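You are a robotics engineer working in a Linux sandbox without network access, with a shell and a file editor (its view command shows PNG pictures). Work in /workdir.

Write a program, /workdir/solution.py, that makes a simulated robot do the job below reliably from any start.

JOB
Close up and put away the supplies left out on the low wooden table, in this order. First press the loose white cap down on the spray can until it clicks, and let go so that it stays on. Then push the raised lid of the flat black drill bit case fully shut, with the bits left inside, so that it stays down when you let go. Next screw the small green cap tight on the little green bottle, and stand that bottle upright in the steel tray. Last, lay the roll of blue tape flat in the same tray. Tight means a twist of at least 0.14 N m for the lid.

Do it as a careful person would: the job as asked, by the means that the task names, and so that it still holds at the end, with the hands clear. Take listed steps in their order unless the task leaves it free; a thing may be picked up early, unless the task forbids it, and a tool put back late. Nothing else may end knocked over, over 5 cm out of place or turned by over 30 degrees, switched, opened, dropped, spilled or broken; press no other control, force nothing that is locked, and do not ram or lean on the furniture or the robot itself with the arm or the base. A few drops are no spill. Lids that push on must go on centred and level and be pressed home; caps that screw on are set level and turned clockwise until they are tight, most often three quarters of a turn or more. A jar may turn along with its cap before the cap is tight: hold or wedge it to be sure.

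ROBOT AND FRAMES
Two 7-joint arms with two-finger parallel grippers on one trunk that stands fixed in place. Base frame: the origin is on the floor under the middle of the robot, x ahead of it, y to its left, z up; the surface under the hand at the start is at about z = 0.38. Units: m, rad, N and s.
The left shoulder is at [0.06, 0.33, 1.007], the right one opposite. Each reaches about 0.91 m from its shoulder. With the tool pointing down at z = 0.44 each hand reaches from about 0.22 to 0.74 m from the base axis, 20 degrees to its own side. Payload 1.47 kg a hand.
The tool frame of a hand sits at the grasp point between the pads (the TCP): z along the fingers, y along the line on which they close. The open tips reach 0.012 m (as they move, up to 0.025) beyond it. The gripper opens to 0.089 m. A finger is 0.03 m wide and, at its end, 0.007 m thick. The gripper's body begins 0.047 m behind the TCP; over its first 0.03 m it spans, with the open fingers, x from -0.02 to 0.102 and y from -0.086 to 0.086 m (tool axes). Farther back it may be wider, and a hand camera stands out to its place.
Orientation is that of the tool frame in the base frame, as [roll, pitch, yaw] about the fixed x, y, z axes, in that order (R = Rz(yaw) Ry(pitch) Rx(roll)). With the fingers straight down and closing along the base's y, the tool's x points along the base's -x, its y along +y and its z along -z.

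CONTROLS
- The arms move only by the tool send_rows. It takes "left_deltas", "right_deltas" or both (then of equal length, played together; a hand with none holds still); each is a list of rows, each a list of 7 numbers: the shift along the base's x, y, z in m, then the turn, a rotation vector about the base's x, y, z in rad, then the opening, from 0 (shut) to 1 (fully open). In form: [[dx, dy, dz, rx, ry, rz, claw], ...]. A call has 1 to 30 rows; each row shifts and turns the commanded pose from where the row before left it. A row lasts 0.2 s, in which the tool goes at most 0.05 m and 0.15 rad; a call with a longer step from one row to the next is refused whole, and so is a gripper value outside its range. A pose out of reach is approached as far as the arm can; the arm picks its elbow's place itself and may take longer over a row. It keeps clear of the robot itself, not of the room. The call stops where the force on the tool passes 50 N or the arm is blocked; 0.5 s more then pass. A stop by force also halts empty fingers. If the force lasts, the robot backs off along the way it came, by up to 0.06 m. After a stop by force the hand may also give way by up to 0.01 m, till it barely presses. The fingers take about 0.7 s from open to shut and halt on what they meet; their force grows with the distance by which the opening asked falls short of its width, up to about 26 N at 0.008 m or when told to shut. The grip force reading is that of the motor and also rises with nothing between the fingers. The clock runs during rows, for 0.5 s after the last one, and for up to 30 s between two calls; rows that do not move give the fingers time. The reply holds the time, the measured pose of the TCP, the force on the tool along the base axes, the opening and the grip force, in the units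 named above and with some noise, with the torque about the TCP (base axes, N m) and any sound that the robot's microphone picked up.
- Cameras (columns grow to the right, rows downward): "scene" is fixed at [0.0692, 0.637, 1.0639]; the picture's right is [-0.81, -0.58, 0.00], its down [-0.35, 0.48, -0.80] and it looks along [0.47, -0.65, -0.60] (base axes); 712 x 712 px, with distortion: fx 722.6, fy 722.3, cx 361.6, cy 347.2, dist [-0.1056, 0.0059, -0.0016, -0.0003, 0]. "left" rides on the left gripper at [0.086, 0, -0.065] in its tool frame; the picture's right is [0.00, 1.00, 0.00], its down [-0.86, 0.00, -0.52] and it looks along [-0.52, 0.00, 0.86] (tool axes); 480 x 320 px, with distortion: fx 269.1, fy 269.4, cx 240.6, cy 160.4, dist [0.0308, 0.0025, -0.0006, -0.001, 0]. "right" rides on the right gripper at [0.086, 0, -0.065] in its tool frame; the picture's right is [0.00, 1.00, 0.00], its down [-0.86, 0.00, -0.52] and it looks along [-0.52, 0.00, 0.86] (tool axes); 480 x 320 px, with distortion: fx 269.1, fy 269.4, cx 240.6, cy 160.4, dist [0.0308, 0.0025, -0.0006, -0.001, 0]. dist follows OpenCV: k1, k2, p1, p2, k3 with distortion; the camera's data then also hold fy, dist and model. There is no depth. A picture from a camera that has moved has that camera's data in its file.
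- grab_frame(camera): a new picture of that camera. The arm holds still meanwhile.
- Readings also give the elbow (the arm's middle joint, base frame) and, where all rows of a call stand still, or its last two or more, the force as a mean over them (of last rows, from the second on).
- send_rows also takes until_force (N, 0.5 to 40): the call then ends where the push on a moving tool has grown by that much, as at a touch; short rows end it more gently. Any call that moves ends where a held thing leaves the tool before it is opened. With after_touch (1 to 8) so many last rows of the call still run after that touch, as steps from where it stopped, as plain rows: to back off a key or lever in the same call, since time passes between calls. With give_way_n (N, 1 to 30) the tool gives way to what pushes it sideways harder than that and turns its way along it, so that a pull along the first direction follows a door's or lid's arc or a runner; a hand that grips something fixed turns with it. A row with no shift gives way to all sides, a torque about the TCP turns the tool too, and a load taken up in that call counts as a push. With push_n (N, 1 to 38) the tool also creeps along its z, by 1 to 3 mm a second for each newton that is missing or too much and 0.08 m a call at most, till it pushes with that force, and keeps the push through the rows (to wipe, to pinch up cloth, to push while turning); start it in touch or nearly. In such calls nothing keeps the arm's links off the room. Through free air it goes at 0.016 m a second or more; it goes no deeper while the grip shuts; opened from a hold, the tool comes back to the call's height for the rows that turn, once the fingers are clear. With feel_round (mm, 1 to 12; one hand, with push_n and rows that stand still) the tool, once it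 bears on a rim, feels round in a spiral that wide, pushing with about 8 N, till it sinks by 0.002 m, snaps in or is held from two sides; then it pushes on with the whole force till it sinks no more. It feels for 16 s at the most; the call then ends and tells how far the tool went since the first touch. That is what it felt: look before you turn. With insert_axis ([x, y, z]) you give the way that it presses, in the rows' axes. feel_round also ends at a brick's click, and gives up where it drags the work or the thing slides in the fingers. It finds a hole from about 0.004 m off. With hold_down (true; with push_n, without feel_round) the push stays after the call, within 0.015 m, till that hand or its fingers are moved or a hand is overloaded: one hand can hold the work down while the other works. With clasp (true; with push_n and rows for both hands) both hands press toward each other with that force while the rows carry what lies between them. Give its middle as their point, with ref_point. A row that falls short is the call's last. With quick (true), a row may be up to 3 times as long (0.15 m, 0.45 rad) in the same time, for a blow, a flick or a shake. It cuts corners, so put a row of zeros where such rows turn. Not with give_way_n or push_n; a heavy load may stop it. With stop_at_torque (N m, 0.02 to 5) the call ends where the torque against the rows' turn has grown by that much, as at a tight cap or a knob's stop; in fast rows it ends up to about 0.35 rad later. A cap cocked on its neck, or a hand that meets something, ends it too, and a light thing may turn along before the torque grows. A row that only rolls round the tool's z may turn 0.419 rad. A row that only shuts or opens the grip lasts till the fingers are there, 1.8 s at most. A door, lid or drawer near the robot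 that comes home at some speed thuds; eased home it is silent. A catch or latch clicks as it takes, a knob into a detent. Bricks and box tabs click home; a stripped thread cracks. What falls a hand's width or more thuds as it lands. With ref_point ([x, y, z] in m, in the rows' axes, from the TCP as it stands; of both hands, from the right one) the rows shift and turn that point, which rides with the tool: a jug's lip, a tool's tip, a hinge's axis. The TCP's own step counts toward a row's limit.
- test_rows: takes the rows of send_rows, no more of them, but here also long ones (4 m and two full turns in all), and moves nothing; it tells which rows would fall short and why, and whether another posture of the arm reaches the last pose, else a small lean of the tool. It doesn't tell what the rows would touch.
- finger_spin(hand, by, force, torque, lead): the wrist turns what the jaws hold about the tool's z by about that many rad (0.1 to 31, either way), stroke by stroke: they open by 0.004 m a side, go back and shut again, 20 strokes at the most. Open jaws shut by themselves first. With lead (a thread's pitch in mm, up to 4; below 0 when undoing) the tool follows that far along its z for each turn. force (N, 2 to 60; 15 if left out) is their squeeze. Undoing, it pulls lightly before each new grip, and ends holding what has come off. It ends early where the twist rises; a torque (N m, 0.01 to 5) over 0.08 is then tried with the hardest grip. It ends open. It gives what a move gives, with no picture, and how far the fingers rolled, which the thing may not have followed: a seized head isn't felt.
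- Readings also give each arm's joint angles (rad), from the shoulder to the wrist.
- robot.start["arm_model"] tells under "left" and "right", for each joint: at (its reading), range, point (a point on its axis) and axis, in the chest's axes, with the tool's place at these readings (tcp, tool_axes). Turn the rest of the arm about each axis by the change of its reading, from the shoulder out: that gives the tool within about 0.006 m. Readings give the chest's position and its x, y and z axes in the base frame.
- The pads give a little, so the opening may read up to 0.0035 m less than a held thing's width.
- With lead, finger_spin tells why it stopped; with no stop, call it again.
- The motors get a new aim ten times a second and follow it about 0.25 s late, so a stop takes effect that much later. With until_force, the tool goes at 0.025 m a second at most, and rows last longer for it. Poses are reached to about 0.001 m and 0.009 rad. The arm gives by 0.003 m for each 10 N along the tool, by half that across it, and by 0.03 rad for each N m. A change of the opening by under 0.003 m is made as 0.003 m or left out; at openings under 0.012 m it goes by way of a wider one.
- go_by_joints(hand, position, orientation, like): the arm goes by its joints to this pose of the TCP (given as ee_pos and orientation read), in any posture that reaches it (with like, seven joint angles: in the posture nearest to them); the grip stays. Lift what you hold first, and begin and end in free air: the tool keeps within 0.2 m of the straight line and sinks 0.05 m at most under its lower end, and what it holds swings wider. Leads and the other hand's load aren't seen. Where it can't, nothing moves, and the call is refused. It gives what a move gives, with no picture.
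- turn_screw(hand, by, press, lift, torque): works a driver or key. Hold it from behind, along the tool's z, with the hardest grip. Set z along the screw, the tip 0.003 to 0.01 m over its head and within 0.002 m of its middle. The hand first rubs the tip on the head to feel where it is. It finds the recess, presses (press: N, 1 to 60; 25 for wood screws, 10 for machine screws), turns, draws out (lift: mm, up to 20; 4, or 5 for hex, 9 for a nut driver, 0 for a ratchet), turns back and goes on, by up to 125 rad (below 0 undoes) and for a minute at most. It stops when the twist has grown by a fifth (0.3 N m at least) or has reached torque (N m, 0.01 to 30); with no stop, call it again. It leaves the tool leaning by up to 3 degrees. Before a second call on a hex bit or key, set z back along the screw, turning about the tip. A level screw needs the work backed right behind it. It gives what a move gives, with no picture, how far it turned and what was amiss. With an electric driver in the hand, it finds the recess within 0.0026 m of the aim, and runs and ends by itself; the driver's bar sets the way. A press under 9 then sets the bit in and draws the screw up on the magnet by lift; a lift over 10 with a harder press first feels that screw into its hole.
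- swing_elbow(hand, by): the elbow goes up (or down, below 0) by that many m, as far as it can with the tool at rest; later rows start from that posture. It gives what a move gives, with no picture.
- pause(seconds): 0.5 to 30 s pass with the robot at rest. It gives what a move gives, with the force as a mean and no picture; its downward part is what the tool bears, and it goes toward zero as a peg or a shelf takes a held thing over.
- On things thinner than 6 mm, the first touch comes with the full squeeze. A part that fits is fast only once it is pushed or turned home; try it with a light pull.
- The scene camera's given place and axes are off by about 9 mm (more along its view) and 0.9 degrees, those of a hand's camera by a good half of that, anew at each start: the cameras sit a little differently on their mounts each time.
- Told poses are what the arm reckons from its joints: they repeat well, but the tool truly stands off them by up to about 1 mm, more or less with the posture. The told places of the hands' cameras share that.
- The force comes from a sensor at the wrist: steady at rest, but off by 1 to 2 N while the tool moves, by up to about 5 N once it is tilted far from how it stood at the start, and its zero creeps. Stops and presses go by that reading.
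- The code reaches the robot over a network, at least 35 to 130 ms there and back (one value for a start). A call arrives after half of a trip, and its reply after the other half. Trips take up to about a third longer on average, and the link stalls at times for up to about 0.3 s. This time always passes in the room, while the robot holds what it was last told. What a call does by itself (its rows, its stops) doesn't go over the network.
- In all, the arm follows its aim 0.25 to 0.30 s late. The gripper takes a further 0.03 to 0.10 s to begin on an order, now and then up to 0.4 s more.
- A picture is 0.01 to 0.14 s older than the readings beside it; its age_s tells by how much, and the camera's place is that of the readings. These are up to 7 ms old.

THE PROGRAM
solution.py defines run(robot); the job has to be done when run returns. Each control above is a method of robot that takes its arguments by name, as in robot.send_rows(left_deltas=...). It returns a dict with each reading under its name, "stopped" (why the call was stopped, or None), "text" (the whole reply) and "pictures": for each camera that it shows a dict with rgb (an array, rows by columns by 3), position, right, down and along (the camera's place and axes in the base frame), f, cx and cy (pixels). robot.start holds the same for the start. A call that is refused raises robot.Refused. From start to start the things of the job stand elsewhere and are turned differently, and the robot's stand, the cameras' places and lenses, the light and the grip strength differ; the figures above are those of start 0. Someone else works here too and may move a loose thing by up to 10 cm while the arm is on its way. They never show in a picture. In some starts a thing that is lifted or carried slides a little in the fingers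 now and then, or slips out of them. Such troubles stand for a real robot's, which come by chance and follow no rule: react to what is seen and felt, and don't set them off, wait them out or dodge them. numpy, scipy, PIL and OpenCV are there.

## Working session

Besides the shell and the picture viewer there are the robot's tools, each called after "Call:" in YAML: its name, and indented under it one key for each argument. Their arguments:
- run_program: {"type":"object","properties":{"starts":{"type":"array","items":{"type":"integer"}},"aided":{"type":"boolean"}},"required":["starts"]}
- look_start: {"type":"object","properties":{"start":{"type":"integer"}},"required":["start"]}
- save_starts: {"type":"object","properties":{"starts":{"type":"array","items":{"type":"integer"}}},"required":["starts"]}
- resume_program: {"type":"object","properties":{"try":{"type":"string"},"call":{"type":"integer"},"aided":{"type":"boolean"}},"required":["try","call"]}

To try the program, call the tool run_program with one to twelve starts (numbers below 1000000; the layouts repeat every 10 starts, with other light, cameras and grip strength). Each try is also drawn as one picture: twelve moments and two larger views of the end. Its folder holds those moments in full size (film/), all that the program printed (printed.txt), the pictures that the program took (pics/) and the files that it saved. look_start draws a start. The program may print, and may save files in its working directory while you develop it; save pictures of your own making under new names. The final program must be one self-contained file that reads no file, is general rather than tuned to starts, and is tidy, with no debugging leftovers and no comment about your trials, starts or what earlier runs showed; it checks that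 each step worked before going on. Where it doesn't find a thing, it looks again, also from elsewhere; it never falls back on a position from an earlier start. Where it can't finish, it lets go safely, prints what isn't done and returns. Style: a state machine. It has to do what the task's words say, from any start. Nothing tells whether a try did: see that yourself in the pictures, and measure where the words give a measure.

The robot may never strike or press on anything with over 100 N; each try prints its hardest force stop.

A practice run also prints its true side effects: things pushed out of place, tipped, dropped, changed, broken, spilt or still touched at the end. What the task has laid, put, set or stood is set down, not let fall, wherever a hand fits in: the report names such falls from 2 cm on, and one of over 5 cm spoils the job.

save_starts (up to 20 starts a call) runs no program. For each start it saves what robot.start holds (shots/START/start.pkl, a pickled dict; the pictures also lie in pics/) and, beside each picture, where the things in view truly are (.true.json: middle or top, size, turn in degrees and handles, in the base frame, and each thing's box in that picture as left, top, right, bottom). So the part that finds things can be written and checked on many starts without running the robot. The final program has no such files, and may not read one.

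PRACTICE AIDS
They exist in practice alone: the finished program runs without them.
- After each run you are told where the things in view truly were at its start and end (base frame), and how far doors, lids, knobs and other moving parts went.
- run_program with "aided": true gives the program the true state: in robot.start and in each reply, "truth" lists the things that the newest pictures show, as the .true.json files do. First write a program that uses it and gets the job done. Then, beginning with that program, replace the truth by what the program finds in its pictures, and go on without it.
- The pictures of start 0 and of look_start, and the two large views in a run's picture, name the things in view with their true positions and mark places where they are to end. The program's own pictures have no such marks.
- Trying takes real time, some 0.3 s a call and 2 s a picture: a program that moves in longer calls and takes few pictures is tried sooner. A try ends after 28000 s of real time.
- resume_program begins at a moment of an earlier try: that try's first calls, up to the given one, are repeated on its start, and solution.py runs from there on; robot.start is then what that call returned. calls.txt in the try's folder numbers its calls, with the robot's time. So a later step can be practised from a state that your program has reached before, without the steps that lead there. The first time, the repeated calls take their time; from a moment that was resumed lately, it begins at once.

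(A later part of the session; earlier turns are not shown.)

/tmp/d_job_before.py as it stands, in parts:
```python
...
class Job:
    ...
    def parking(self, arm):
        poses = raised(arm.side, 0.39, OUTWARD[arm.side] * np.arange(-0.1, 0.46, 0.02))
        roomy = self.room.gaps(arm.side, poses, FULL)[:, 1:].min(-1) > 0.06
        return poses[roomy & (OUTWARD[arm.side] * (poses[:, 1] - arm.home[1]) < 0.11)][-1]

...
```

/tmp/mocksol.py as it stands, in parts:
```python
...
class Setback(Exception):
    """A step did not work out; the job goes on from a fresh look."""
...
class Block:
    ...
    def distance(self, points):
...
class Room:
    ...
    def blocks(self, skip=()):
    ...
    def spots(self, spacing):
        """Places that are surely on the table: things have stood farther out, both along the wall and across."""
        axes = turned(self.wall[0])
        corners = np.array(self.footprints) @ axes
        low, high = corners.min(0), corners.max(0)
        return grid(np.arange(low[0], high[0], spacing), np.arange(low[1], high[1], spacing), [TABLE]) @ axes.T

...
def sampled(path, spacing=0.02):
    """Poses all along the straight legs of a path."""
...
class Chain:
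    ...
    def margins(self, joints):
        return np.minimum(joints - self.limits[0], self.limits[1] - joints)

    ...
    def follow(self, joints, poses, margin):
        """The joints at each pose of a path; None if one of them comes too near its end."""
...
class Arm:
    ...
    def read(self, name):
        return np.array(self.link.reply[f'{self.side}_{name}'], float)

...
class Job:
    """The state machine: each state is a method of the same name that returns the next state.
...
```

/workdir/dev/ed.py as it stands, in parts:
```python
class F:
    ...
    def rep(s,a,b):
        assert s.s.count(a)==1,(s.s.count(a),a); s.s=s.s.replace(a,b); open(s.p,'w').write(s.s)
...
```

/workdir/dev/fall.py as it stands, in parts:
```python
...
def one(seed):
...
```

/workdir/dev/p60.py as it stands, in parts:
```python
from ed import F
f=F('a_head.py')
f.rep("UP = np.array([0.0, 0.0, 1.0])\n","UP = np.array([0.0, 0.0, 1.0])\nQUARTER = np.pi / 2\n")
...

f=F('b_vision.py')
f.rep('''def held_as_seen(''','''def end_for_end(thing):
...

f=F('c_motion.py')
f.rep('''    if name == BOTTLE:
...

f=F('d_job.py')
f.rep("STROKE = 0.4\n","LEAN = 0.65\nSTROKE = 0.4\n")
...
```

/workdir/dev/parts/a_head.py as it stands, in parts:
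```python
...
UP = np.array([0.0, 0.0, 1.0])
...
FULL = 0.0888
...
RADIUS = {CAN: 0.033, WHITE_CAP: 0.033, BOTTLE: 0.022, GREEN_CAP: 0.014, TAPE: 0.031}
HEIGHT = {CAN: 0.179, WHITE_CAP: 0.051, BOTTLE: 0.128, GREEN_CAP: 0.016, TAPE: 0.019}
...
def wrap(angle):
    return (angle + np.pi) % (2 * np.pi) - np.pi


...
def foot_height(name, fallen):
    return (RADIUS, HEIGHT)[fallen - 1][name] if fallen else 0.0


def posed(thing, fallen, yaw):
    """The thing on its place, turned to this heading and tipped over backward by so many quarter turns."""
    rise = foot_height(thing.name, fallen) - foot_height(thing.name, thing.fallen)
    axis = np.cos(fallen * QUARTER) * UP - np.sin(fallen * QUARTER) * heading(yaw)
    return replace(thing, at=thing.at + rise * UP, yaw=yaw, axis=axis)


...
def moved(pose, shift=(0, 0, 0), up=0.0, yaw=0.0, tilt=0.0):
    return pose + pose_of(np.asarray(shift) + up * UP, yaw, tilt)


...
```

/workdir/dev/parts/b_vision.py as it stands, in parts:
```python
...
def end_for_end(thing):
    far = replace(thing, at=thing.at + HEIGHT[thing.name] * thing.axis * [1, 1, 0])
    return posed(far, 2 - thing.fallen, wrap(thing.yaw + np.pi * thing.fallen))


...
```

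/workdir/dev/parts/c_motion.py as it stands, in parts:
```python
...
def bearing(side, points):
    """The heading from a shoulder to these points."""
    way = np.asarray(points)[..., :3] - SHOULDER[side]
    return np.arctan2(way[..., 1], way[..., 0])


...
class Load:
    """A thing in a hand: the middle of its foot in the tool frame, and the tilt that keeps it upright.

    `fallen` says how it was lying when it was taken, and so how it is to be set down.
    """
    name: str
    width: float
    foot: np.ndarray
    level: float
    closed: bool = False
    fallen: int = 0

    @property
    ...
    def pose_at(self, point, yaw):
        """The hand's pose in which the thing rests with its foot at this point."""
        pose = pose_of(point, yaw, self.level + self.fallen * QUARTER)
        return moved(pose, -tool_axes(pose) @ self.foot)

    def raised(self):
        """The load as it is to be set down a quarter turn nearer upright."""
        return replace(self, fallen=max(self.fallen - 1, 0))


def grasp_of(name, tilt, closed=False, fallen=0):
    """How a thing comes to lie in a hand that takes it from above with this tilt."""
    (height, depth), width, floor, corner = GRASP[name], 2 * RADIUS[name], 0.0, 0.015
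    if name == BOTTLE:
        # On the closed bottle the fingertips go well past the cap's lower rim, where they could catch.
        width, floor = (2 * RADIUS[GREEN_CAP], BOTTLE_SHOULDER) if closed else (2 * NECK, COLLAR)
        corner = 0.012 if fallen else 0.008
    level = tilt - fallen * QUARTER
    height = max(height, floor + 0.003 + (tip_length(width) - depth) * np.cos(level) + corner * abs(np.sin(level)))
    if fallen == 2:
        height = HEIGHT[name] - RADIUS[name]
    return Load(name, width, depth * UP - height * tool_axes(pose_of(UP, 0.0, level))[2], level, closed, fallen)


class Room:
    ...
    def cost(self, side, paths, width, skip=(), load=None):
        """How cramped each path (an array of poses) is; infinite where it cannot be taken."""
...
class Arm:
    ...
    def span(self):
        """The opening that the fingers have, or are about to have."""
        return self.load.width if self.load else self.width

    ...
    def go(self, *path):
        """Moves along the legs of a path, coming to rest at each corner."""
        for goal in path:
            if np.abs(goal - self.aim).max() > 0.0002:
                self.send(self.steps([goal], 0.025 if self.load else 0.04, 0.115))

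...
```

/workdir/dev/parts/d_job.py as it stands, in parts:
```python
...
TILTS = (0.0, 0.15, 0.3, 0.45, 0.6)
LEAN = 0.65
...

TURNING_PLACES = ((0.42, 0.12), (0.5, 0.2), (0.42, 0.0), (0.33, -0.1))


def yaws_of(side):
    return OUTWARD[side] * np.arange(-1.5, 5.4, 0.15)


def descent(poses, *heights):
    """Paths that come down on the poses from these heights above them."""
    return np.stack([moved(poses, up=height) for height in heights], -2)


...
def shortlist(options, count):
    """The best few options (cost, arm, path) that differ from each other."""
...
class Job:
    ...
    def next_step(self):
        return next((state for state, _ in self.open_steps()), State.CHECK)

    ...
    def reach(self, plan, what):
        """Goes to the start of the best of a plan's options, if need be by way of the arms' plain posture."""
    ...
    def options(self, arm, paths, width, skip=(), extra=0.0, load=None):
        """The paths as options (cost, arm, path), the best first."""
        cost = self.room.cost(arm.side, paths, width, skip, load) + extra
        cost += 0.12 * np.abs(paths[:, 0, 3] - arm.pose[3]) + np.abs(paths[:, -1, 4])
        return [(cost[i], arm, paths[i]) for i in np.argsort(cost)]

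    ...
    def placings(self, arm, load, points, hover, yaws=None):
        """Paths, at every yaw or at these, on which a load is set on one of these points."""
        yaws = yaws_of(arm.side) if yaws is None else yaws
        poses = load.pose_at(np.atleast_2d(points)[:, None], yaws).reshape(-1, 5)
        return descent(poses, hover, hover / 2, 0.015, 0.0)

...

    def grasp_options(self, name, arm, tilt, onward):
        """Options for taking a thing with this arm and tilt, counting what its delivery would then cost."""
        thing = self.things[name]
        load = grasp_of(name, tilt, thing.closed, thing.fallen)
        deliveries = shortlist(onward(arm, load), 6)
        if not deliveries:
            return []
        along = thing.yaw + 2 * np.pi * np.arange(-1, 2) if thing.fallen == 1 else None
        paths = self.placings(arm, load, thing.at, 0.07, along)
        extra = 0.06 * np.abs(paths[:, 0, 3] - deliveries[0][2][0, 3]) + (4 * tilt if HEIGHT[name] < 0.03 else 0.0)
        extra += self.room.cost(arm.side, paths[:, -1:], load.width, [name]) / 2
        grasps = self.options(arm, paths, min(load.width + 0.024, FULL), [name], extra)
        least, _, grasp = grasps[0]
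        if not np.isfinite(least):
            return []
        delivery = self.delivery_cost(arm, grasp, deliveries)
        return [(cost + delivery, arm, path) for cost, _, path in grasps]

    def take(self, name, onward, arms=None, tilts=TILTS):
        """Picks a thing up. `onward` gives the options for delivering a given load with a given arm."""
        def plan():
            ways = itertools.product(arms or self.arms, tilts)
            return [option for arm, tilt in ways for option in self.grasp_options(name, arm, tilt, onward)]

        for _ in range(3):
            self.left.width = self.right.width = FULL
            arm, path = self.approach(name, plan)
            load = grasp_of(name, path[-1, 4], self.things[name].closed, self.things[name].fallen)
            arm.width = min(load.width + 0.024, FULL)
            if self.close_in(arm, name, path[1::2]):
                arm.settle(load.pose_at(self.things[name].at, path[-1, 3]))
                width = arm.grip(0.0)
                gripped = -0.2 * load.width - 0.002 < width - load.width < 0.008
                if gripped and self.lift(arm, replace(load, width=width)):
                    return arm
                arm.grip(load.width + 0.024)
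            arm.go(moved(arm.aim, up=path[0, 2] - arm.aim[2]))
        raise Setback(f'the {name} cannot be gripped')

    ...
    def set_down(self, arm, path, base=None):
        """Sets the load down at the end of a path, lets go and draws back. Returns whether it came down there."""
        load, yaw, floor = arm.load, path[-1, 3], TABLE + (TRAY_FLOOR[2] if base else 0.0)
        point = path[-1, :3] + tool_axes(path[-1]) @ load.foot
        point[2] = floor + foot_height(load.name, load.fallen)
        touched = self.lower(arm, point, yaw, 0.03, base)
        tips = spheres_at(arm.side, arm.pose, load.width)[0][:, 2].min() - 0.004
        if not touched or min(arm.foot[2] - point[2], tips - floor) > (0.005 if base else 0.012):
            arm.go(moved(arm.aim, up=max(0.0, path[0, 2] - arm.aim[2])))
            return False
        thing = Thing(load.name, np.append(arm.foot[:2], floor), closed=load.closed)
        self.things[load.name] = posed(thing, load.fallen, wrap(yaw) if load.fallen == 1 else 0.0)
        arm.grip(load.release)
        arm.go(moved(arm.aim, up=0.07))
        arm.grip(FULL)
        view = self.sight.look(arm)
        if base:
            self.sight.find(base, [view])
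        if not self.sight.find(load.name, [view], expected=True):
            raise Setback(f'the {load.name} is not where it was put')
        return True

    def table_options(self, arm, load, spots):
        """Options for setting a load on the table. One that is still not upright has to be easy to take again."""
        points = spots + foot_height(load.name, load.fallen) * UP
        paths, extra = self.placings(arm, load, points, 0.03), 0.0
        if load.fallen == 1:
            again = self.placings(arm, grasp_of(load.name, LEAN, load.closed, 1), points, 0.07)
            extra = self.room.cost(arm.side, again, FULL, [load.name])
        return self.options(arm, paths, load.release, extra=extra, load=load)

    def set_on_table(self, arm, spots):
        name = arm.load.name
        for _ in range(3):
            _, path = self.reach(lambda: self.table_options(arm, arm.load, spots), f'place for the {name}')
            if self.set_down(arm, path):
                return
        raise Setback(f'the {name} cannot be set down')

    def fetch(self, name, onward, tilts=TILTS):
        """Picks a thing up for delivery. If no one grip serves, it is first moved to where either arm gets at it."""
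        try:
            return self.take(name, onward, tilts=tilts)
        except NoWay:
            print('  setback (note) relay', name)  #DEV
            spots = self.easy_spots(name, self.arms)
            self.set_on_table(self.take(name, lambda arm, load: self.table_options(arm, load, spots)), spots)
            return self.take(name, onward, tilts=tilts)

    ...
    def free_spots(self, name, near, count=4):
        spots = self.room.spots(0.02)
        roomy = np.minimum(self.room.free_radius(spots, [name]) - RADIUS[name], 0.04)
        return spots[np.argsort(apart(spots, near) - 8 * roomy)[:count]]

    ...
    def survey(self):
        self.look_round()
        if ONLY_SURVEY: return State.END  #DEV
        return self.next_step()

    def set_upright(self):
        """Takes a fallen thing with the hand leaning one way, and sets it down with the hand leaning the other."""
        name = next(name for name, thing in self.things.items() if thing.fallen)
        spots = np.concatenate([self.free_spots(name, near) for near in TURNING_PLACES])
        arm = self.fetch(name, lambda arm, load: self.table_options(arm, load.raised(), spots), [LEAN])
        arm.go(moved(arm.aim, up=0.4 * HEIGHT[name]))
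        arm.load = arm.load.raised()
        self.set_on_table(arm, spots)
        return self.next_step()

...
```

```bash
cd /workdir/dev; cat > p61.py <<'E'
from ed import F
f=F('a_head.py')
f.rep("    return (RADIUS, HEIGHT)[fallen - 1][name] if fallen else 0.0","    return (RADIUS, HEIGHT)[abs(fallen) - 1][name] if fallen else 0.0")
f.rep('''    return replace(thing, at=thing.at + rise * UP, yaw=yaw, axis=axis)''','''    return replace(thing, at=thing.at + rise * UP, yaw=wrap(yaw + np.pi * (fallen < 0)), axis=axis)''')
f=F('b_vision.py')
f.rep("wrap(thing.yaw + np.pi * thing.fallen))","thing.yaw + np.pi * thing.fallen)")
f=F('c_motion.py')
f.rep('''    `fallen` says how it was lying when it was taken, and so how it is to be set down.
''','''    It is taken and set down `fallen` quarter turns from upright: toward the camera, or away from it below 0.
''')
f.span('''
    def raised(self):''','''

def grasp_of(''','')
f=F('d_job.py')
f.rep("TURNING_PLACES = ((0.42, 0.12), (0.5, 0.2), (0.42, 0.0), (0.33, -0.1))\n\n\ndef yaws_of(side):","def yaws_of(side):")
f.span("    def grasp_options(","        extra = 0.06 *",'''    def grasp_options(self, arm, load, onward):
        """Options for taking a thing as this load with this arm, counting what its delivery would then cost."""
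        name, thing = load.name, self.things[load.name]
        deliveries = shortlist(onward(arm, load), 6)
        if not deliveries:
            return []
        along = thing.yaw + np.pi * (np.arange(-4, 4, 2) + (load.fallen < 0)) if thing.fallen == 1 else None
        paths = self.placings(arm, load, thing.at, 0.07, along)
''')
f.rep("""        extra = 0.06 * np.abs(paths[:, 0, 3] - deliveries[0][2][0, 3]) + (4 * tilt if HEIGHT[name] < 0.03 else 0.0)
""","""        extra = 0.06 * np.abs(paths[:, 0, 3] - deliveries[0][2][0, 3]) + 4 * load.level * (HEIGHT[name] < 0.03)
""")
f.rep('''            ways = itertools.product(arms or self.arms, tilts)
            return [option for arm, tilt in ways for option in self.grasp_options(name, arm, tilt, onward)]
''','''            thing = self.things[name]
            loads = [grasp_of(name, tilt, thing.closed, thing.fallen) for tilt in tilts]
            loads += [grasp_of(name, tilt, thing.closed, -1) for tilt in tilts if thing.fallen == 1 and tilt <= 0.3]
            ways = itertools.product(arms or self.arms, loads)
            return [option for arm, load in ways for option in self.grasp_options(arm, load, onward)]
''')
f.rep("""            load = grasp_of(name, path[-1, 4], self.things[name].closed, self.things[name].fallen)
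""","""            thing = self.things[name]
            fallen = round(np.cos(path[-1, 3] - thing.yaw)) if thing.fallen == 1 else thing.fallen
            load = grasp_of(name, path[-1, 4], thing.closed, fallen)
""")
f.rep("posed(thing, load.fallen, wrap(yaw) if load.fallen == 1 else 0.0)","posed(thing, load.fallen, yaw * (load.fallen % 2))")
f.span("    def table_options(","    def set_on_table(",'''    def table_options(self, arm, load, spots, yaws=None):
        """Options for setting a load on the table. One that is laid on its side has to be easy to set upright."""
        points = spots + foot_height(load.name, load.fallen) * UP
        paths, extra = self.placings(arm, load, points, 0.03, yaws), 0.0
        if load.fallen % 2:
            turns = paths[:, -1, 3] + np.pi * (load.fallen < 0)
            points = np.repeat(points, len(paths) // len(points), 0)
            again = grasp_of(load.name, LEAN, load.closed, 1).pose_at(points, turns % (2 * np.pi) )
            extra = self.room.cost('left', descent(again, 0.07, 0.0), FULL, [load.name])
        return self.options(arm, paths, load.release, extra=extra, load=load)

''')
f.rep("    def fetch(self, name, onward, tilts=TILTS):","    def fetch(self, name, onward, arms=None, tilts=TILTS):")
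f.rep("""        try:
            return self.take(name, onward, tilts=tilts)""","""        try:
            return self.take(name, onward, arms, tilts)""")
f.rep("""            return self.take(name, onward, tilts=tilts)""","""            return self.take(name, onward, arms, tilts)""")
f.rep('''    def set_on_table(self, arm, spots):
''','''    def set_on_table(self, arm, spots, yaws=None):
''')
f.rep("self.table_options(arm, arm.load, spots), f'place","self.table_options(arm, arm.load, spots, yaws), f'place")
f.span("        spots = np.concatenate([self.free_spots(name, near) for","        return self.next_step()",'''        spots = self.free_spots(name, self.left.home, 40)
        yaws = bearing('left', spots)[:, None] + [1.7, 2.0, 2.3]

        def onward(arm, load):
            return self.table_options(arm, replace(load, fallen=load.fallen - 1), spots, yaws)

        arm = self.fetch(name, onward, [self.left], [LEAN])
        arm.go(moved(arm.aim, up=0.4 * HEIGHT[name]))
        arm.load.fallen -= 1
        self.set_on_table(arm, spots, yaws)
''')
E
python3 p61.py; OMP_NUM_THREADS=1 python3 fall.py 0 30
```

```text
0 inv ok at=[ 0.32 -0.23] wall=0.24 yaw=0.6 picks=2 t=63 cpu=12 low=9 (note) unwind place for the white cap
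1 inv ok at=[ 0.41 -0.16] wall=0.20 yaw=0.6 picks=2 t=44 cpu=2 low=9 
2 inv ok at=[ 0.31 -0.17] wall=0.30 yaw=0.6 picks=2 t=50 cpu=23 low=9 (note) unwind place for the white cap
3 inv ok at=[ 0.27 -0.2 ] wall=0.24 yaw=0.6 picks=3 t=83 cpu=10 low=9 (note) unwind white cap | (note) relay white cap | (note) unwind place for the white cap
4 inv ok at=[ 0.4  -0.16] wall=0.18 yaw=0.6 picks=2 t=52 cpu=3 low=9 (note) unwind place for the white cap
5 inv ok at=[ 0.3  -0.15] wall=0.27 yaw=0.6 picks=3 t=79 cpu=9 low=9 (note) unwind white cap | (note) relay white cap | (note) unwind place for the white cap
6 inv ok at=[ 0.47 -0.31] wall=0.07 yaw=0.6 picks=3 t=80 cpu=8 low=9 (note) unwind white cap | (note) relay white cap | (note) unwind place for the white cap
7 inv ok at=[ 0.38 -0.13] wall=0.19 yaw=0.6 picks=2 t=58 cpu=3 low=9 (note) unwind place for the white cap
8 inv ok at=[ 0.27 -0.43] wall=0.28 yaw=0.6 picks=3 t=76 cpu=4 low=9 (note) unwind white cap | (note) relay white cap
9 inv ok at=[ 0.43 -0.31] wall=0.10 yaw=0.6 picks=3 t=66 cpu=6 low=9 (note) unwind white cap | (note) relay white cap
10 lie FAIL at=[ 0.27 -0.44] wall=0.16 yaw=-1.6 picks=0 t=7 cpu=3 low=366 (note) unwind white cap | (note) relay white cap | (note) unwind white cap | no clear way to the white cap
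11 lie FAIL at=[ 0.34 -0.18] wall=0.25 yaw=2.4 picks=0 t=7 cpu=3 low=366 (note) unwind white cap | (note) relay white cap | (note) unwind white cap | no clear way to the white cap
12 lie ok at=[ 0.28 -0.12] wall=0.35 yaw=2.9 picks=2 t=59 cpu=16 low=9 (note) unwind white cap | (note) relay white cap | (note) unwind place for the white cap
13 lie ok at=[0.28 0.03] wall=0.36 yaw=-2.5 picks=1 t=30 cpu=9 low=9 (note) unwind place for the white cap
14 lie ok at=[ 0.34 -0.17] wall=0.23 yaw=2.8 picks=2 t=60 cpu=17 low=9 (note) unwind white cap | (note) relay white cap | (note) unwind place for the white cap
15 lie ok at=[ 0.46 -0.17] wall=0.13 yaw=-2.3 picks=2 t=60 cpu=13 low=9 (note) unwind white cap | (note) relay white cap | (note) unwind place for the white cap
16 lie ok at=[ 0.42 -0.12] wall=0.22 yaw=-0.4 picks=2 t=71 cpu=13 low=9 (note) unwind white cap | (note) relay white cap | (note) unwind white cap | (note) unwind place for the white cap
17 lie ok at=[ 0.31 -0.11] wall=0.26 yaw=2.1 picks=2 t=56 cpu=23 low=9 (note) unwind white cap | (note) relay white cap | (note) unwind place for the white cap
18 lie FAIL at=[ 0.56 -0.37] wall=0.07 yaw=2.1 picks=0 t=8 cpu=3 low=366 (note) unwind white cap | (note) relay white cap | (note) unwind white cap | no clear way to the white cap
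19 lie ok at=[ 0.38 -0.17] wall=0.22 yaw=-2.2 picks=2 t=53 cpu=5 low=9 (note) unwind white cap | (note) relay white cap
20 bot FAIL at=[ 0.55 -0.14] wall=0.09 yaw=-1.7 picks=1 t=47 cpu=8 low=12 (note) unwind bottle | (note) relay bottle | (note) unwind bottle | no clear way to the bottle
21 bot FAIL at=[0.67 0.07] wall=0.10 yaw=1.2 picks=0 t=7 cpu=3 low=366 (note) unwind bottle | (note) relay bottle | (note) unwind bottle | no clear way to the bottle
22 bot FAIL at=[0.6  0.17] wall=0.23 yaw=-2.2 picks=0 t=8 cpu=3 low=366 (note) unwind bottle | (note) relay bottle | (note) unwind bottle | no clear way to the bottle
23 bot ok at=[0.62 0.12] wall=0.12 yaw=-0.4 picks=1 t=40 cpu=16 low=9 (note) unwind place for the bottle
24 bot FAIL at=[0.62 0.02] wall=0.10 yaw=-0.6 picks=0 t=8 cpu=2 low=366 (note) unwind bottle | (note) relay bottle | (note) unwind bottle | no clear way to the bottle
25 bot FAIL at=[0.68 0.22] wall=0.16 yaw=2.4 picks=0 t=9 cpu=3 low=366 (note) unwind bottle | (note) relay bottle | (note) unwind bottle | no clear way to the bottle
26 bot FAIL at=[ 0.67 -0.02] wall=0.06 yaw=-0.4 picks=0 t=8 cpu=3 low=366 (note) unwind bottle | (note) relay bottle | (note) unwind bottle | no clear way to the bottle
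27 bot ok at=[0.58 0.18] wall=0.19 yaw=-2.9 picks=2 t=56 cpu=13 low=9 (note) unwind bottle | (note) relay bottle
28 bot FAIL at=[ 0.67 -0.04] wall=0.16 yaw=-2.9 picks=0 t=8 cpu=3 low=366 (note) unwind bottle | (note) relay bottle | (note) unwind bottle | no clear way to the bottle
29 bot FAIL at=[0.74 0.06] wall=0.05 yaw=-0.9 picks=0 t=8 cpu=3 low=366 (note) unwind bottle | (note) relay bottle | (note) unwind bottle | no clear way to the bottle
```

```bash
cd /workdir/dev; cat > t33.py <<'E'
import fall, numpy as np, sys
S=fall.S
def rt(self,arm,path,gap=.015):
    r=orig(self,arm,path,gap)
    if r is None and self.hold is None:
        back=[S.moved(path[-1],up=max(0,S.TRAVEL-path[-1][2])),self.room.parking[arm.side]]
        P=S.sampled([arm.aim,*path,*back],.01); t=arm.chain.follow(arm.joints,P,.08)
        if t is None:
            t=arm.chain.follow(arm.joints,P,-9); n=len(S.sampled([arm.aim,*path],.01))
            w='jump' if t is None else 'limit j%d %s'%(1+arm.chain.margins(t).min(0).argmin(),'back' if arm.chain.margins(t).min(1).argmin()>n else 'way')
        else:
            links=np.array([arm.chain.links(q) for q in t[::3]]); G=np.array([b.distance(links[:,:-2])-S.LINK_RADIUS for b in self.room.blocks()])
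            b,k,l=np.unravel_index(G.argmin(),G.shape); n=len(S.sampled([arm.aim,*path],.01))//3
            w='wound' if abs(t[-1,4])>.6 else 'block%d link%d %s gap%.0f'%(b,l,'back' if k>n else 'way',1000*G.min())
        print('      why',w)
    return r
orig=S.Job.round_trip; S.Job.round_trip=rt
go=S.Job.grasp_options
def g(self,arm,load,onward):
    r=go(self,arm,load,onward); print('  grasp',arm.side,'f',load.fallen,'tilt %.2f'%(load.level+load.fallen*np.pi/2),'deliv',len(S.shortlist(onward(arm,load),6)),'best',r[0][0] if r else None); return r
S.Job.grasp_options=g
for s in sys.argv[1:]:
    print(fall.one(int(s))); L=open(f'/tmp/fall{s}.txt').read().split('STEP',1)[1].split('\n'); last=None; n=0
    for l in L:
        if l.startswith(('    l ','    r ','    look')) or 'best None' in l and 'deliv 0' not in l: continue
        if l!=last: print(l[:110])
        last=l
E
python3 t33.py 4 11 | head -90
```

```text
4 inv ok at=[ 0.4  -0.16] wall=0.18 yaw=0.6 picks=2 t=52 cpu=5 low=9 (note) unwind place for the white cap

      why limit j6 back
  grasp left f 2 tilt 0.65 deliv 1 best 16.120309214572707
    try left cost 16.12 [ 0.4017 -0.1632  0.413   4.2     0.65  ]
    try left cost 8.79 [ 0.5197  0.2401  0.413   2.1356 -0.9208]
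      why limit j6 back
      why limit j2 way
  setback (note) unwind place for the white cap
    try left cost 8.74 [ 0.5197  0.2401  0.413   2.1356 -0.9208]
      why limit j2 way
    lowered True height 0.0
STEP
  grasp left f 1 tilt 0.65 deliv 6 best 12.069542813607097
    try left cost 12.07 [0.5304 0.2232 0.413  2.1356 0.65  ]
    try left cost 1.40 [ 0.5603  0.2225  0.418   1.7883 -0.9208]
    lowered True height -0.0

11 lie FAIL at=[ 0.34 -0.18] wall=0.25 yaw=2.4 picks=0 t=7 cpu=5 low=366 (note) unwind white cap | (note) relay white cap | (note) unwind white cap | no clear way to the white cap

  setback (note) unwind white cap
  setback (note) relay white cap
  setback (note) unwind white cap
  setback no clear way to the white cap
```

```bash
cd /workdir/dev; cat > p62.py <<'E'
from ed import F
f=F('d_job.py')
f.span("    def table_options(","    def fetch(",'''    def table_options(self, arm, load, spots, yaws=None):
        """Options for setting a load on the table. One that is laid on its side has to be easy to set upright."""
        points = spots + foot_height(load.name, load.fallen) * UP
        paths, extra = self.placings(arm, load, points, 0.03, yaws), 0.0
        if load.fallen % 2:
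            points = np.repeat(points, len(paths) // len(points), 0)
            turns = wrap(paths[:, -1, 3] + np.pi * (load.fallen < 0) - 2.0) + 2.0
            again = grasp_of(load.name, LEAN, load.closed, 1).pose_at(points, turns)
            extra = self.room.cost('left', descent(again, 0.07, 0.0), FULL, [load.name])
        if yaws is not None:
            paths = np.concatenate([paths[:, :1] * [1, 1, 1, 1, 0], paths], 1)
        return self.options(arm, paths, load.release, extra=extra, load=load)

    def set_on_table(self, arm, spots, yaws=None):
        name = arm.load.name
        for _ in range(3):
            _, path = self.reach(lambda: self.table_options(arm, arm.load, spots, yaws), f'place for the {name}')
            if self.set_down(arm, path):
                return
        raise Setback(f'the {name} cannot be set down')

''')
f.rep("        spots = self.free_spots(name, self.left.home, 40)\n","        spots = self.room.spots(0.025)\n")
f.rep("        arm.go(moved(arm.aim, up=0.4 * HEIGHT[name]))\n","")
E
python3 p62.py; OMP_NUM_THREADS=1 python3 fall.py 0 60
```

```text
0 inv ok at=[ 0.32 -0.23] wall=0.24 yaw=0.6 picks=2 t=56 cpu=19 low=9 (note) unwind place for the white cap
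1 inv ok at=[ 0.41 -0.16] wall=0.20 yaw=0.6 picks=2 t=54 cpu=10 low=9 (note) unwind place for the white cap
2 inv ok at=[ 0.31 -0.17] wall=0.30 yaw=0.6 picks=2 t=52 cpu=44 low=9 (note) unwind place for the white cap
3 inv ok at=[ 0.27 -0.2 ] wall=0.24 yaw=0.6 picks=3 t=85 cpu=17 low=9 (note) unwind white cap | (note) relay white cap | (note) unwind place for the white cap
4 inv ok at=[ 0.4  -0.16] wall=0.18 yaw=0.6 picks=2 t=55 cpu=7 low=9 (note) unwind place for the white cap
5 inv FAIL at=[ 0.3  -0.15] wall=0.27 yaw=0.6 picks=2 t=51 cpu=9 low=9 (note) unwind white cap | (note) relay white cap | (note) unwind place for the white cap | no clear way to the place for the white cap
6 inv ok at=[ 0.47 -0.31] wall=0.07 yaw=0.6 picks=3 t=84 cpu=11 low=9 (note) unwind white cap | (note) relay white cap | (note) unwind place for the white cap
7 inv ok at=[ 0.38 -0.13] wall=0.19 yaw=0.6 picks=2 t=51 cpu=5 low=9 (note) unwind place for the white cap
8 inv ok at=[ 0.27 -0.43] wall=0.28 yaw=0.6 picks=3 t=80 cpu=5 low=9 (note) unwind white cap | (note) relay white cap | (note) unwind place for the white cap
9 inv ok at=[ 0.43 -0.31] wall=0.10 yaw=0.6 picks=3 t=73 cpu=10 low=9 (note) unwind white cap | (note) relay white cap | (note) unwind place for the white cap
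10 lie FAIL at=[ 0.27 -0.44] wall=0.16 yaw=-1.6 picks=0 t=7 cpu=3 low=366 (note) unwind white cap | (note) relay white cap | (note) unwind white cap | no clear way to the white cap
11 lie FAIL at=[ 0.34 -0.18] wall=0.25 yaw=2.4 picks=0 t=7 cpu=3 low=366 (note) unwind white cap | (note) relay white cap | (note) unwind white cap | no clear way to the white cap
12 lie ok at=[ 0.28 -0.12] wall=0.35 yaw=2.9 picks=2 t=51 cpu=4 low=9 (note) unwind white cap | (note) relay white cap
13 lie ok at=[0.28 0.03] wall=0.36 yaw=-2.5 picks=1 t=32 cpu=10 low=9 (note) unwind place for the white cap
14 lie ok at=[ 0.34 -0.17] wall=0.23 yaw=2.8 picks=2 t=65 cpu=19 low=9 (note) unwind white cap | (note) relay white cap | (note) unwind place for the white cap
15 lie FAIL at=[ 0.46 -0.17] wall=0.13 yaw=-2.3 picks=1 t=41 cpu=6 low=9 (note) unwind white cap | (note) relay white cap | (note) unwind white cap | no clear way to the white cap
16 lie ok at=[ 0.42 -0.12] wall=0.22 yaw=-0.4 picks=2 t=63 cpu=5 low=9 (note) unwind white cap | (note) relay white cap | (note) unwind white cap
17 lie ok at=[ 0.31 -0.11] wall=0.26 yaw=2.1 picks=2 t=57 cpu=26 low=9 (note) unwind white cap | (note) relay white cap | (note) unwind place for the white cap
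18 lie FAIL at=[ 0.56 -0.37] wall=0.07 yaw=2.1 picks=0 t=8 cpu=3 low=366 (note) unwind white cap | (note) relay white cap | (note) unwind white cap | no clear way to the white cap
19 lie ok at=[ 0.38 -0.17] wall=0.22 yaw=-2.2 picks=2 t=61 cpu=16 low=9 (note) unwind white cap | (note) relay white cap | (note) unwind place for the white cap
20 bot FAIL at=[ 0.55 -0.14] wall=0.09 yaw=-1.7 picks=1 t=47 cpu=6 low=12 (note) unwind bottle | (note) relay bottle | (note) unwind bottle | no clear way to the bottle
21 bot FAIL at=[0.67 0.07] wall=0.10 yaw=1.2 picks=0 t=7 cpu=3 low=366 (note) unwind bottle | (note) relay bottle | (note) unwind bottle | no clear way to the bottle
22 bot FAIL at=[0.6  0.17] wall=0.23 yaw=-2.2 picks=0 t=8 cpu=3 low=366 (note) unwind bottle | (note) relay bottle | (note) unwind bottle | no clear way to the bottle
23 bot ok at=[0.62 0.12] wall=0.12 yaw=-0.4 picks=1 t=37 cpu=59 low=9 (note) unwind place for the bottle | (note) by joints
24 bot FAIL at=[0.62 0.02] wall=0.10 yaw=-0.6 picks=0 t=8 cpu=3 low=366 (note) unwind bottle | (note) relay bottle | (note) unwind bottle | no clear way to the bottle
25 bot FAIL at=[0.68 0.22] wall=0.16 yaw=2.4 picks=0 t=9 cpu=3 low=366 (note) unwind bottle | (note) relay bottle | (note) unwind bottle | no clear way to the bottle
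26 bot FAIL at=[ 0.67 -0.02] wall=0.06 yaw=-0.4 picks=0 t=8 cpu=3 low=366 (note) unwind bottle | (note) relay bottle | (note) unwind bottle | no clear way to the bottle
27 bot ok at=[0.58 0.18] wall=0.19 yaw=-2.9 picks=2 t=52 cpu=4 low=9 (note) unwind bottle | (note) relay bottle
28 bot FAIL at=[ 0.67 -0.04] wall=0.16 yaw=-2.9 picks=0 t=8 cpu=3 low=366 (note) unwind bottle | (note) relay bottle | (note) unwind bottle | no clear way to the bottle
29 bot FAIL at=[0.74 0.06] wall=0.05 yaw=-0.9 picks=0 t=8 cpu=4 low=366 (note) unwind bottle | (note) relay bottle | (note) unwind bottle | no clear way to the bottle
30 inv ok at=[ 0.33 -0.26] wall=0.21 yaw=0.6 picks=3 t=71 cpu=12 low=9 (note) unwind white cap | (note) relay white cap | (note) unwind place for the white cap
31 inv ok at=[ 0.45 -0.15] wall=0.17 yaw=0.6 picks=2 t=48 cpu=9 low=9 (note) unwind place for the white cap
32 inv ok at=[ 0.38 -0.14] wall=0.25 yaw=0.6 picks=2 t=53 cpu=10 low=9 (note) unwind place for the white cap
33 inv ok at=[ 0.27 -0.14] wall=0.28 yaw=0.6 picks=3 t=85 cpu=14 low=9 (note) unwind white cap | (note) relay white cap | (note) unwind place for the white cap
34 inv ok at=[ 0.35 -0.14] wall=0.23 yaw=0.6 picks=2 t=50 cpu=14 low=9 (note) unwind place for the white cap
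35 inv ok at=[ 0.3 -0.2] wall=0.24 yaw=0.6 picks=3 t=80 cpu=9 low=9 (note) unwind white cap | (note) relay white cap | (note) unwind place for the white cap
36 inv ok at=[ 0.29 -0.18] wall=0.29 yaw=0.6 picks=3 t=87 cpu=15 low=9 (note) unwind white cap | (note) relay white cap | (note) unwind place for the white cap
37 inv ok at=[ 0.33 -0.21] wall=0.18 yaw=0.6 picks=3 t=76 cpu=8 low=9 (note) unwind white cap | (note) relay white cap | (note) unwind place for the white cap
38 inv ok at=[ 0.56 -0.39] wall=0.06 yaw=0.6 picks=3 t=75 cpu=5 low=9 (note) unwind white cap | (note) relay white cap | (note) unwind place for the white cap
39 inv ok at=[ 0.38 -0.18] wall=0.22 yaw=0.6 picks=2 t=48 cpu=9 low=9 (note) unwind place for the white cap
40 lie ok at=[ 0.34 -0.28] wall=0.20 yaw=-1.7 picks=2 t=56 cpu=15 low=9 (note) unwind white cap | (note) relay white cap | (note) unwind place for the white cap
41 lie ok at=[ 0.26 -0.21] wall=0.30 yaw=-2.7 picks=2 t=57 cpu=11 low=9 (note) unwind white cap | (note) relay white cap | (note) unwind place for the white cap
42 lie ok at=[ 0.33 -0.14] wall=0.29 yaw=1.8 picks=2 t=59 cpu=7 low=9 (note) unwind white cap | (note) relay white cap
43 lie ok at=[ 0.38 -0.18] wall=0.16 yaw=-0.9 picks=2 t=70 cpu=18 low=9 (note) unwind white cap | (note) relay white cap | (note) unwind place for the white cap
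44 lie ok at=[ 0.31 -0.17] wall=0.26 yaw=-1.2 picks=1 t=36 cpu=17 low=9 (note) unwind place for the white cap
45 lie ok at=[ 0.31 -0.1 ] wall=0.29 yaw=2.5 picks=2 t=59 cpu=19 low=9 (note) unwind white cap | (note) relay white cap | (note) unwind place for the white cap
46 lie FAIL at=[ 0.26 -0.29] wall=0.25 yaw=2.3 picks=0 t=9 cpu=7 low=366 (note) unwind white cap | (note) relay white cap | (note) unwind white cap | no clear way to the white cap
47 lie FAIL at=[ 0.25 -0.16] wall=0.28 yaw=2.8 picks=1 t=41 cpu=7 low=12 (note) unwind white cap | (note) relay white cap | (note) unwind white cap | no clear way to the white cap
48 lie ok at=[ 0.34 -0.46] wall=0.20 yaw=-0.4 picks=2 t=57 cpu=5 low=9 (note) unwind white cap | (note) relay white cap
49 lie ok at=[ 0.28 -0.15] wall=0.31 yaw=-1.3 picks=1 t=37 cpu=14 low=9 (note) unwind place for the white cap
50 bot FAIL at=[0.68 0.2 ] wall=0.17 yaw=0.9 picks=1 t=35 cpu=4 low=15 (note) unwind bottle | (note) relay bottle | (note) unwind bottle | no clear way to the bottle
51 bot FAIL at=[0.41 0.02] wall=0.30 yaw=2.0 picks=1 t=38 cpu=4 low=15 (note) unwind bottle | (note) relay bottle | (note) unwind bottle | no clear way to the bottle
52 bot ok at=[0.76 0.13] wall=0.08 yaw=0.4 picks=2 t=46 cpu=5 low=9 (note) unwind bottle | (note) relay bottle
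53 bot FAIL at=[0.74 0.37] wall=0.16 yaw=1.8 picks=0 t=9 cpu=4 low=366 (note) unwind bottle | (note) relay bottle | (note) unwind bottle | no clear way to the bottle
54 bot FAIL at=[0.67 0.02] wall=0.05 yaw=-1.8 picks=0 t=8 cpu=3 low=366 (note) unwind bottle | (note) relay bottle | (note) unwind bottle | no clear way to the bottle
55 bot FAIL at=[0.51 0.21] wall=0.30 yaw=-2.9 picks=1 t=36 cpu=3 low=15 (note) unwind bottle | (note) relay bottle | (note) unwind bottle | no clear way to the bottle
56 bot ok at=[0.66 0.04] wall=0.10 yaw=-0.3 picks=1 t=40 cpu=22 low=9 (note) unwind place for the bottle
57 bot ok at=[0.62 0.17] wall=0.15 yaw=-0.4 picks=1 t=32 cpu=8 low=9 
58 bot FAIL at=[ 0.67 -0.12] wall=0.11 yaw=-1.7 picks=0 t=7 cpu=3 low=366 (note) unwind bottle | (note) relay bottle | (note) unwind bottle | no clear way to the bottle
59 bot ok at=[0.66 0.11] wall=0.14 yaw=-0.2 picks=1 t=31 cpu=1 low=9 
```

```bash
cd /workdir/dev; python3 t33.py 1 7 5 13 15 51 | cut -c1-100 | awk '{ if ($1=="why") {c[$0]++; o=1} else { if(o){for(k in c) print k" x"c[k]; delete c; o=0}; print } }' | head -150
```

```text
1 inv ok at=[ 0.41 -0.16] wall=0.20 yaw=0.6 picks=2 t=54 cpu=16 low=9 (note) unwind place for the wh

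      why limit j2 way x2
      why limit j5 back x1
  grasp left f 2 tilt 0.65 deliv 5 best 11.878536471671648
    try left cost 11.88 [ 0.4141 -0.1614  0.413   4.65    0.65  ]
    try left cost 4.95 [ 0.5091  0.2699  0.413   2.1967 -0.9208]
      why limit j2 way x3
      why jump x2
      why limit j5 back x1
    try left cost 5.76 [ 0.4551  0.2039  0.413   1.4341 -0.9208]
      why limit j2 way x1
    try left cost 6.41 [ 0.499   0.2665  0.413   1.5967 -0.9208]
      why limit j2 way x1
    try left cost 10.07 [ 0.4801  0.2271  0.413   2.0907 -0.9208]
      why wound x1
    try left cost 16.73 [ 0.4361  0.0052  0.413   1.0235 -0.9208]
      why limit j2 way x1
  setback (note) unwind place for the white cap
    try left cost 4.88 [ 0.5091  0.2699  0.413   2.1967 -0.9208]
      why limit j2 way x1
    try left cost 5.51 [ 0.4551  0.2039  0.413   1.4341 -0.9208]
    lowered True height 0.0
STEP
  grasp left f 1 tilt 0.65 deliv 6 best 7.372878661963905
    try left cost 7.37 [0.4523 0.1841 0.413  1.4341 0.65  ]
    try left cost 1.24 [ 0.4712  0.2427  0.418   1.4907 -0.9208]
    lowered True height -0.0

7 inv ok at=[ 0.38 -0.13] wall=0.19 yaw=0.6 picks=2 t=51 cpu=8 low=9 (note) unwind place for the whi

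      why limit j2 way x1
      why limit j5 back x1
  grasp left f 2 tilt 0.65 deliv 2 best 17.11515900576183
    try left cost 17.12 [ 0.3763 -0.127   0.413  -0.9     0.65  ]
    try left cost 4.54 [ 0.5911  0.3076  0.413   1.6914 -0.9208]
      why limit j2 way x1
    try left cost 5.57 [ 0.5106  0.3111  0.413   2.2878 -0.9208]
      why limit j2 way x1
      why limit j5 back x1
  setback (note) unwind place for the white cap
    take up [-0.805  0.245  0.737  2.492 -0.119  0.649 -2.56 ] [-0.5572  0.2045  0.5     2.4935 -0.0
  BYJ 0.001 0.001
    try left cost 4.37 [ 0.5911  0.3076  0.413   1.6914 -0.9208]
    lowered True height 0.0
STEP
  grasp left f 1 tilt 0.65 deliv 6 best 4.987949666037343
    try left cost 4.99 [0.5935 0.2877 0.413  1.6925 0.65  ]
    try left cost 1.46 [ 0.5825  0.2699  0.418   1.8855 -0.9208]
    lowered True height -0.0

5 inv FAIL at=[ 0.3  -0.15] wall=0.27 yaw=0.6 picks=2 t=51 cpu=14 low=9 (note) unwind white cap | (n

      why limit j5 back x1
  grasp left f 2 tilt 0.65 deliv 1 best 14.041069583451282
    try left cost 14.04 [ 0.2977 -0.1489  0.413  -1.05    0.65  ]
  setback (note) unwind white cap
      why limit j2 way x1
  grasp left f 2 tilt 0.65 deliv 1 best 14.041069583451282
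    try left cost 14.04 [ 0.2977 -0.1489  0.413  -1.05    0.65  ]
  setback (note) relay white cap
      why block0 link4 way gap-27 x2
      why jump x2
      why limit j4 back x1
  grasp left f 2 tilt 0.60 deliv 5 best 11.446118441453141
  grasp right f 2 tilt 0.00 deliv 6 best 1.0142996696937399
  grasp right f 2 tilt 0.15 deliv 6 best 1.2764076471856027
      why limit j2 way x1
      why wound x1
      why block1 link8 way gap19 x1
  grasp right f 2 tilt 0.30 deliv 6 best 3.695060907172856
      why block1 link8 back gap-7 x1
      why limit j2 way x1
      why block1 link8 back gap-33 x1
      why limit j6 back x1
      why block1 link8 back gap-26 x1
  grasp right f 2 tilt 0.45 deliv 6 best 6.110151491220379
      why wound x1
      why limit j7 back x1
      why block1 link8 back gap-44 x1
      why limit j5 back x1
      why block1 link8 back gap-48 x1
  grasp right f 2 tilt 0.60 deliv 6 best 6.54919734176479
    try right cost 1.01 [ 0.2977 -0.1489  0.413  -0.3     0.    ]
    try right cost 0.32 [ 0.4689 -0.1001  0.413   0.      0.    ]
    lowered True height -0.0
      why limit j4 back x1
  grasp left f 2 tilt 0.65 deliv 1 best 19.522649103943323
    try left cost 19.52 [ 0.4689 -0.1001  0.413  -1.35    0.65  ]
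      why limit j2 way x1
      why limit j4 back x1
    try left cost 20.25 [ 0.4689 -0.1001  0.413   4.95    0.65  ]
    try left cost 7.44 [ 0.509   0.2598  0.413   2.1745 -0.9208]
      why limit j2 way x3
      why jump x1
      why limit j5 back x2
  setback (note) unwind place for the white cap
    try left cost 7.31 [ 0.509   0.2598  0.413   2.1745 -0.9208]
      why limit j2 way x1
  setback no clear way to the place for the white cap

13 lie ok at=[0.28 0.03] wall=0.36 yaw=-2.5 picks=1 t=32 cpu=21 low=9 (note) unwind place for the wh

      why limit j2 way x2
      why wound x2
  grasp left f 1 tilt 0.65 deliv 6 best 7.480235509041348
    try left cost 7.48 [0.3179 0.0307 0.413  3.1581 0.65  ]
    try left cost 1.27 [ 0.3375  0.0779  0.418   1.5627 -0.9208]
      why limit j2 way x2
      why wound x2
    try left cost 1.28 [ 0.3311  0.0224  0.418   1.4516 -0.9208]
      why limit j2 way x1
      why wound x1
    try left cost 1.35 [ 0.3448  0.0433  0.418   0.9113 -0.9208]
      why limit j2 way x1
    try left cost 1.36 [ 0.3174  0.0015  0.418   0.7938 -0.9208]
      why limit j2 way x1
    try left cost 1.37 [ 0.3037 -0.0194  0.418   1.3382 -0.9208]
      why wound x1
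    try left cost 1.42 [ 0.3729 -0.005   0.418   1.4806 -0.9208]
      why limit j2 way x1
    try left cost 1.48 [ 0.3649  0.1198  0.418   1.6964 -0.9208]
      why limit j2 way x2
      why wound x2
    try left cost 1.50 [ 0.3794  0.0506  0.418   1.5812 -0.9208]
      why wound x1
    try left cost 1.58 [ 0.5854  0.2743  0.418   2.1944 -0.9208]
      why limit j2 way x1
    try left cost 1.67 [ 0.488   0.3081  0.418   1.6489 -0.9208]
      why limit j2 way x1
  setback (note) unwind place for the white cap
    try left cost 1.11 [ 0.3174  0.0015  0.418   0.7938 -0.9208]
    lowered True height -0.0

15 lie FAIL at=[ 0.46 -0.17] wall=0.13 yaw=-2.3 picks=1 t=41 cpu=9 low=9 (note) unwind white cap | (

  setback (note) unwind white cap
  setback (note) relay white cap
  grasp right f 1 tilt 0.00 deliv 4 best 6.472381418381297
  grasp right f 1 tilt 0.15 deliv 4 best 7.762423823281736
  grasp right f 1 tilt 0.30 deliv 4 best 10.013851119006233
      why limit j7 back x1
      why block1 link12 way gap7 x2
  grasp right f -1 tilt 0.00 deliv 5 best 9.67884515641107
      why limit j7 back x1
      why block1 link12 way gap18 x2
  grasp right f -1 tilt 0.15 deliv 5 best 9.873110823863666
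  grasp right f -1 tilt 0.30 deliv 3 best 6.263153056245125
    try right cost 6.26 [ 0.4924 -0.1547  0.413   0.2817  0.3   ]
    try right cost 5.12 [ 0.3527  0.1206  0.413  -3.75    0.3   ]
```

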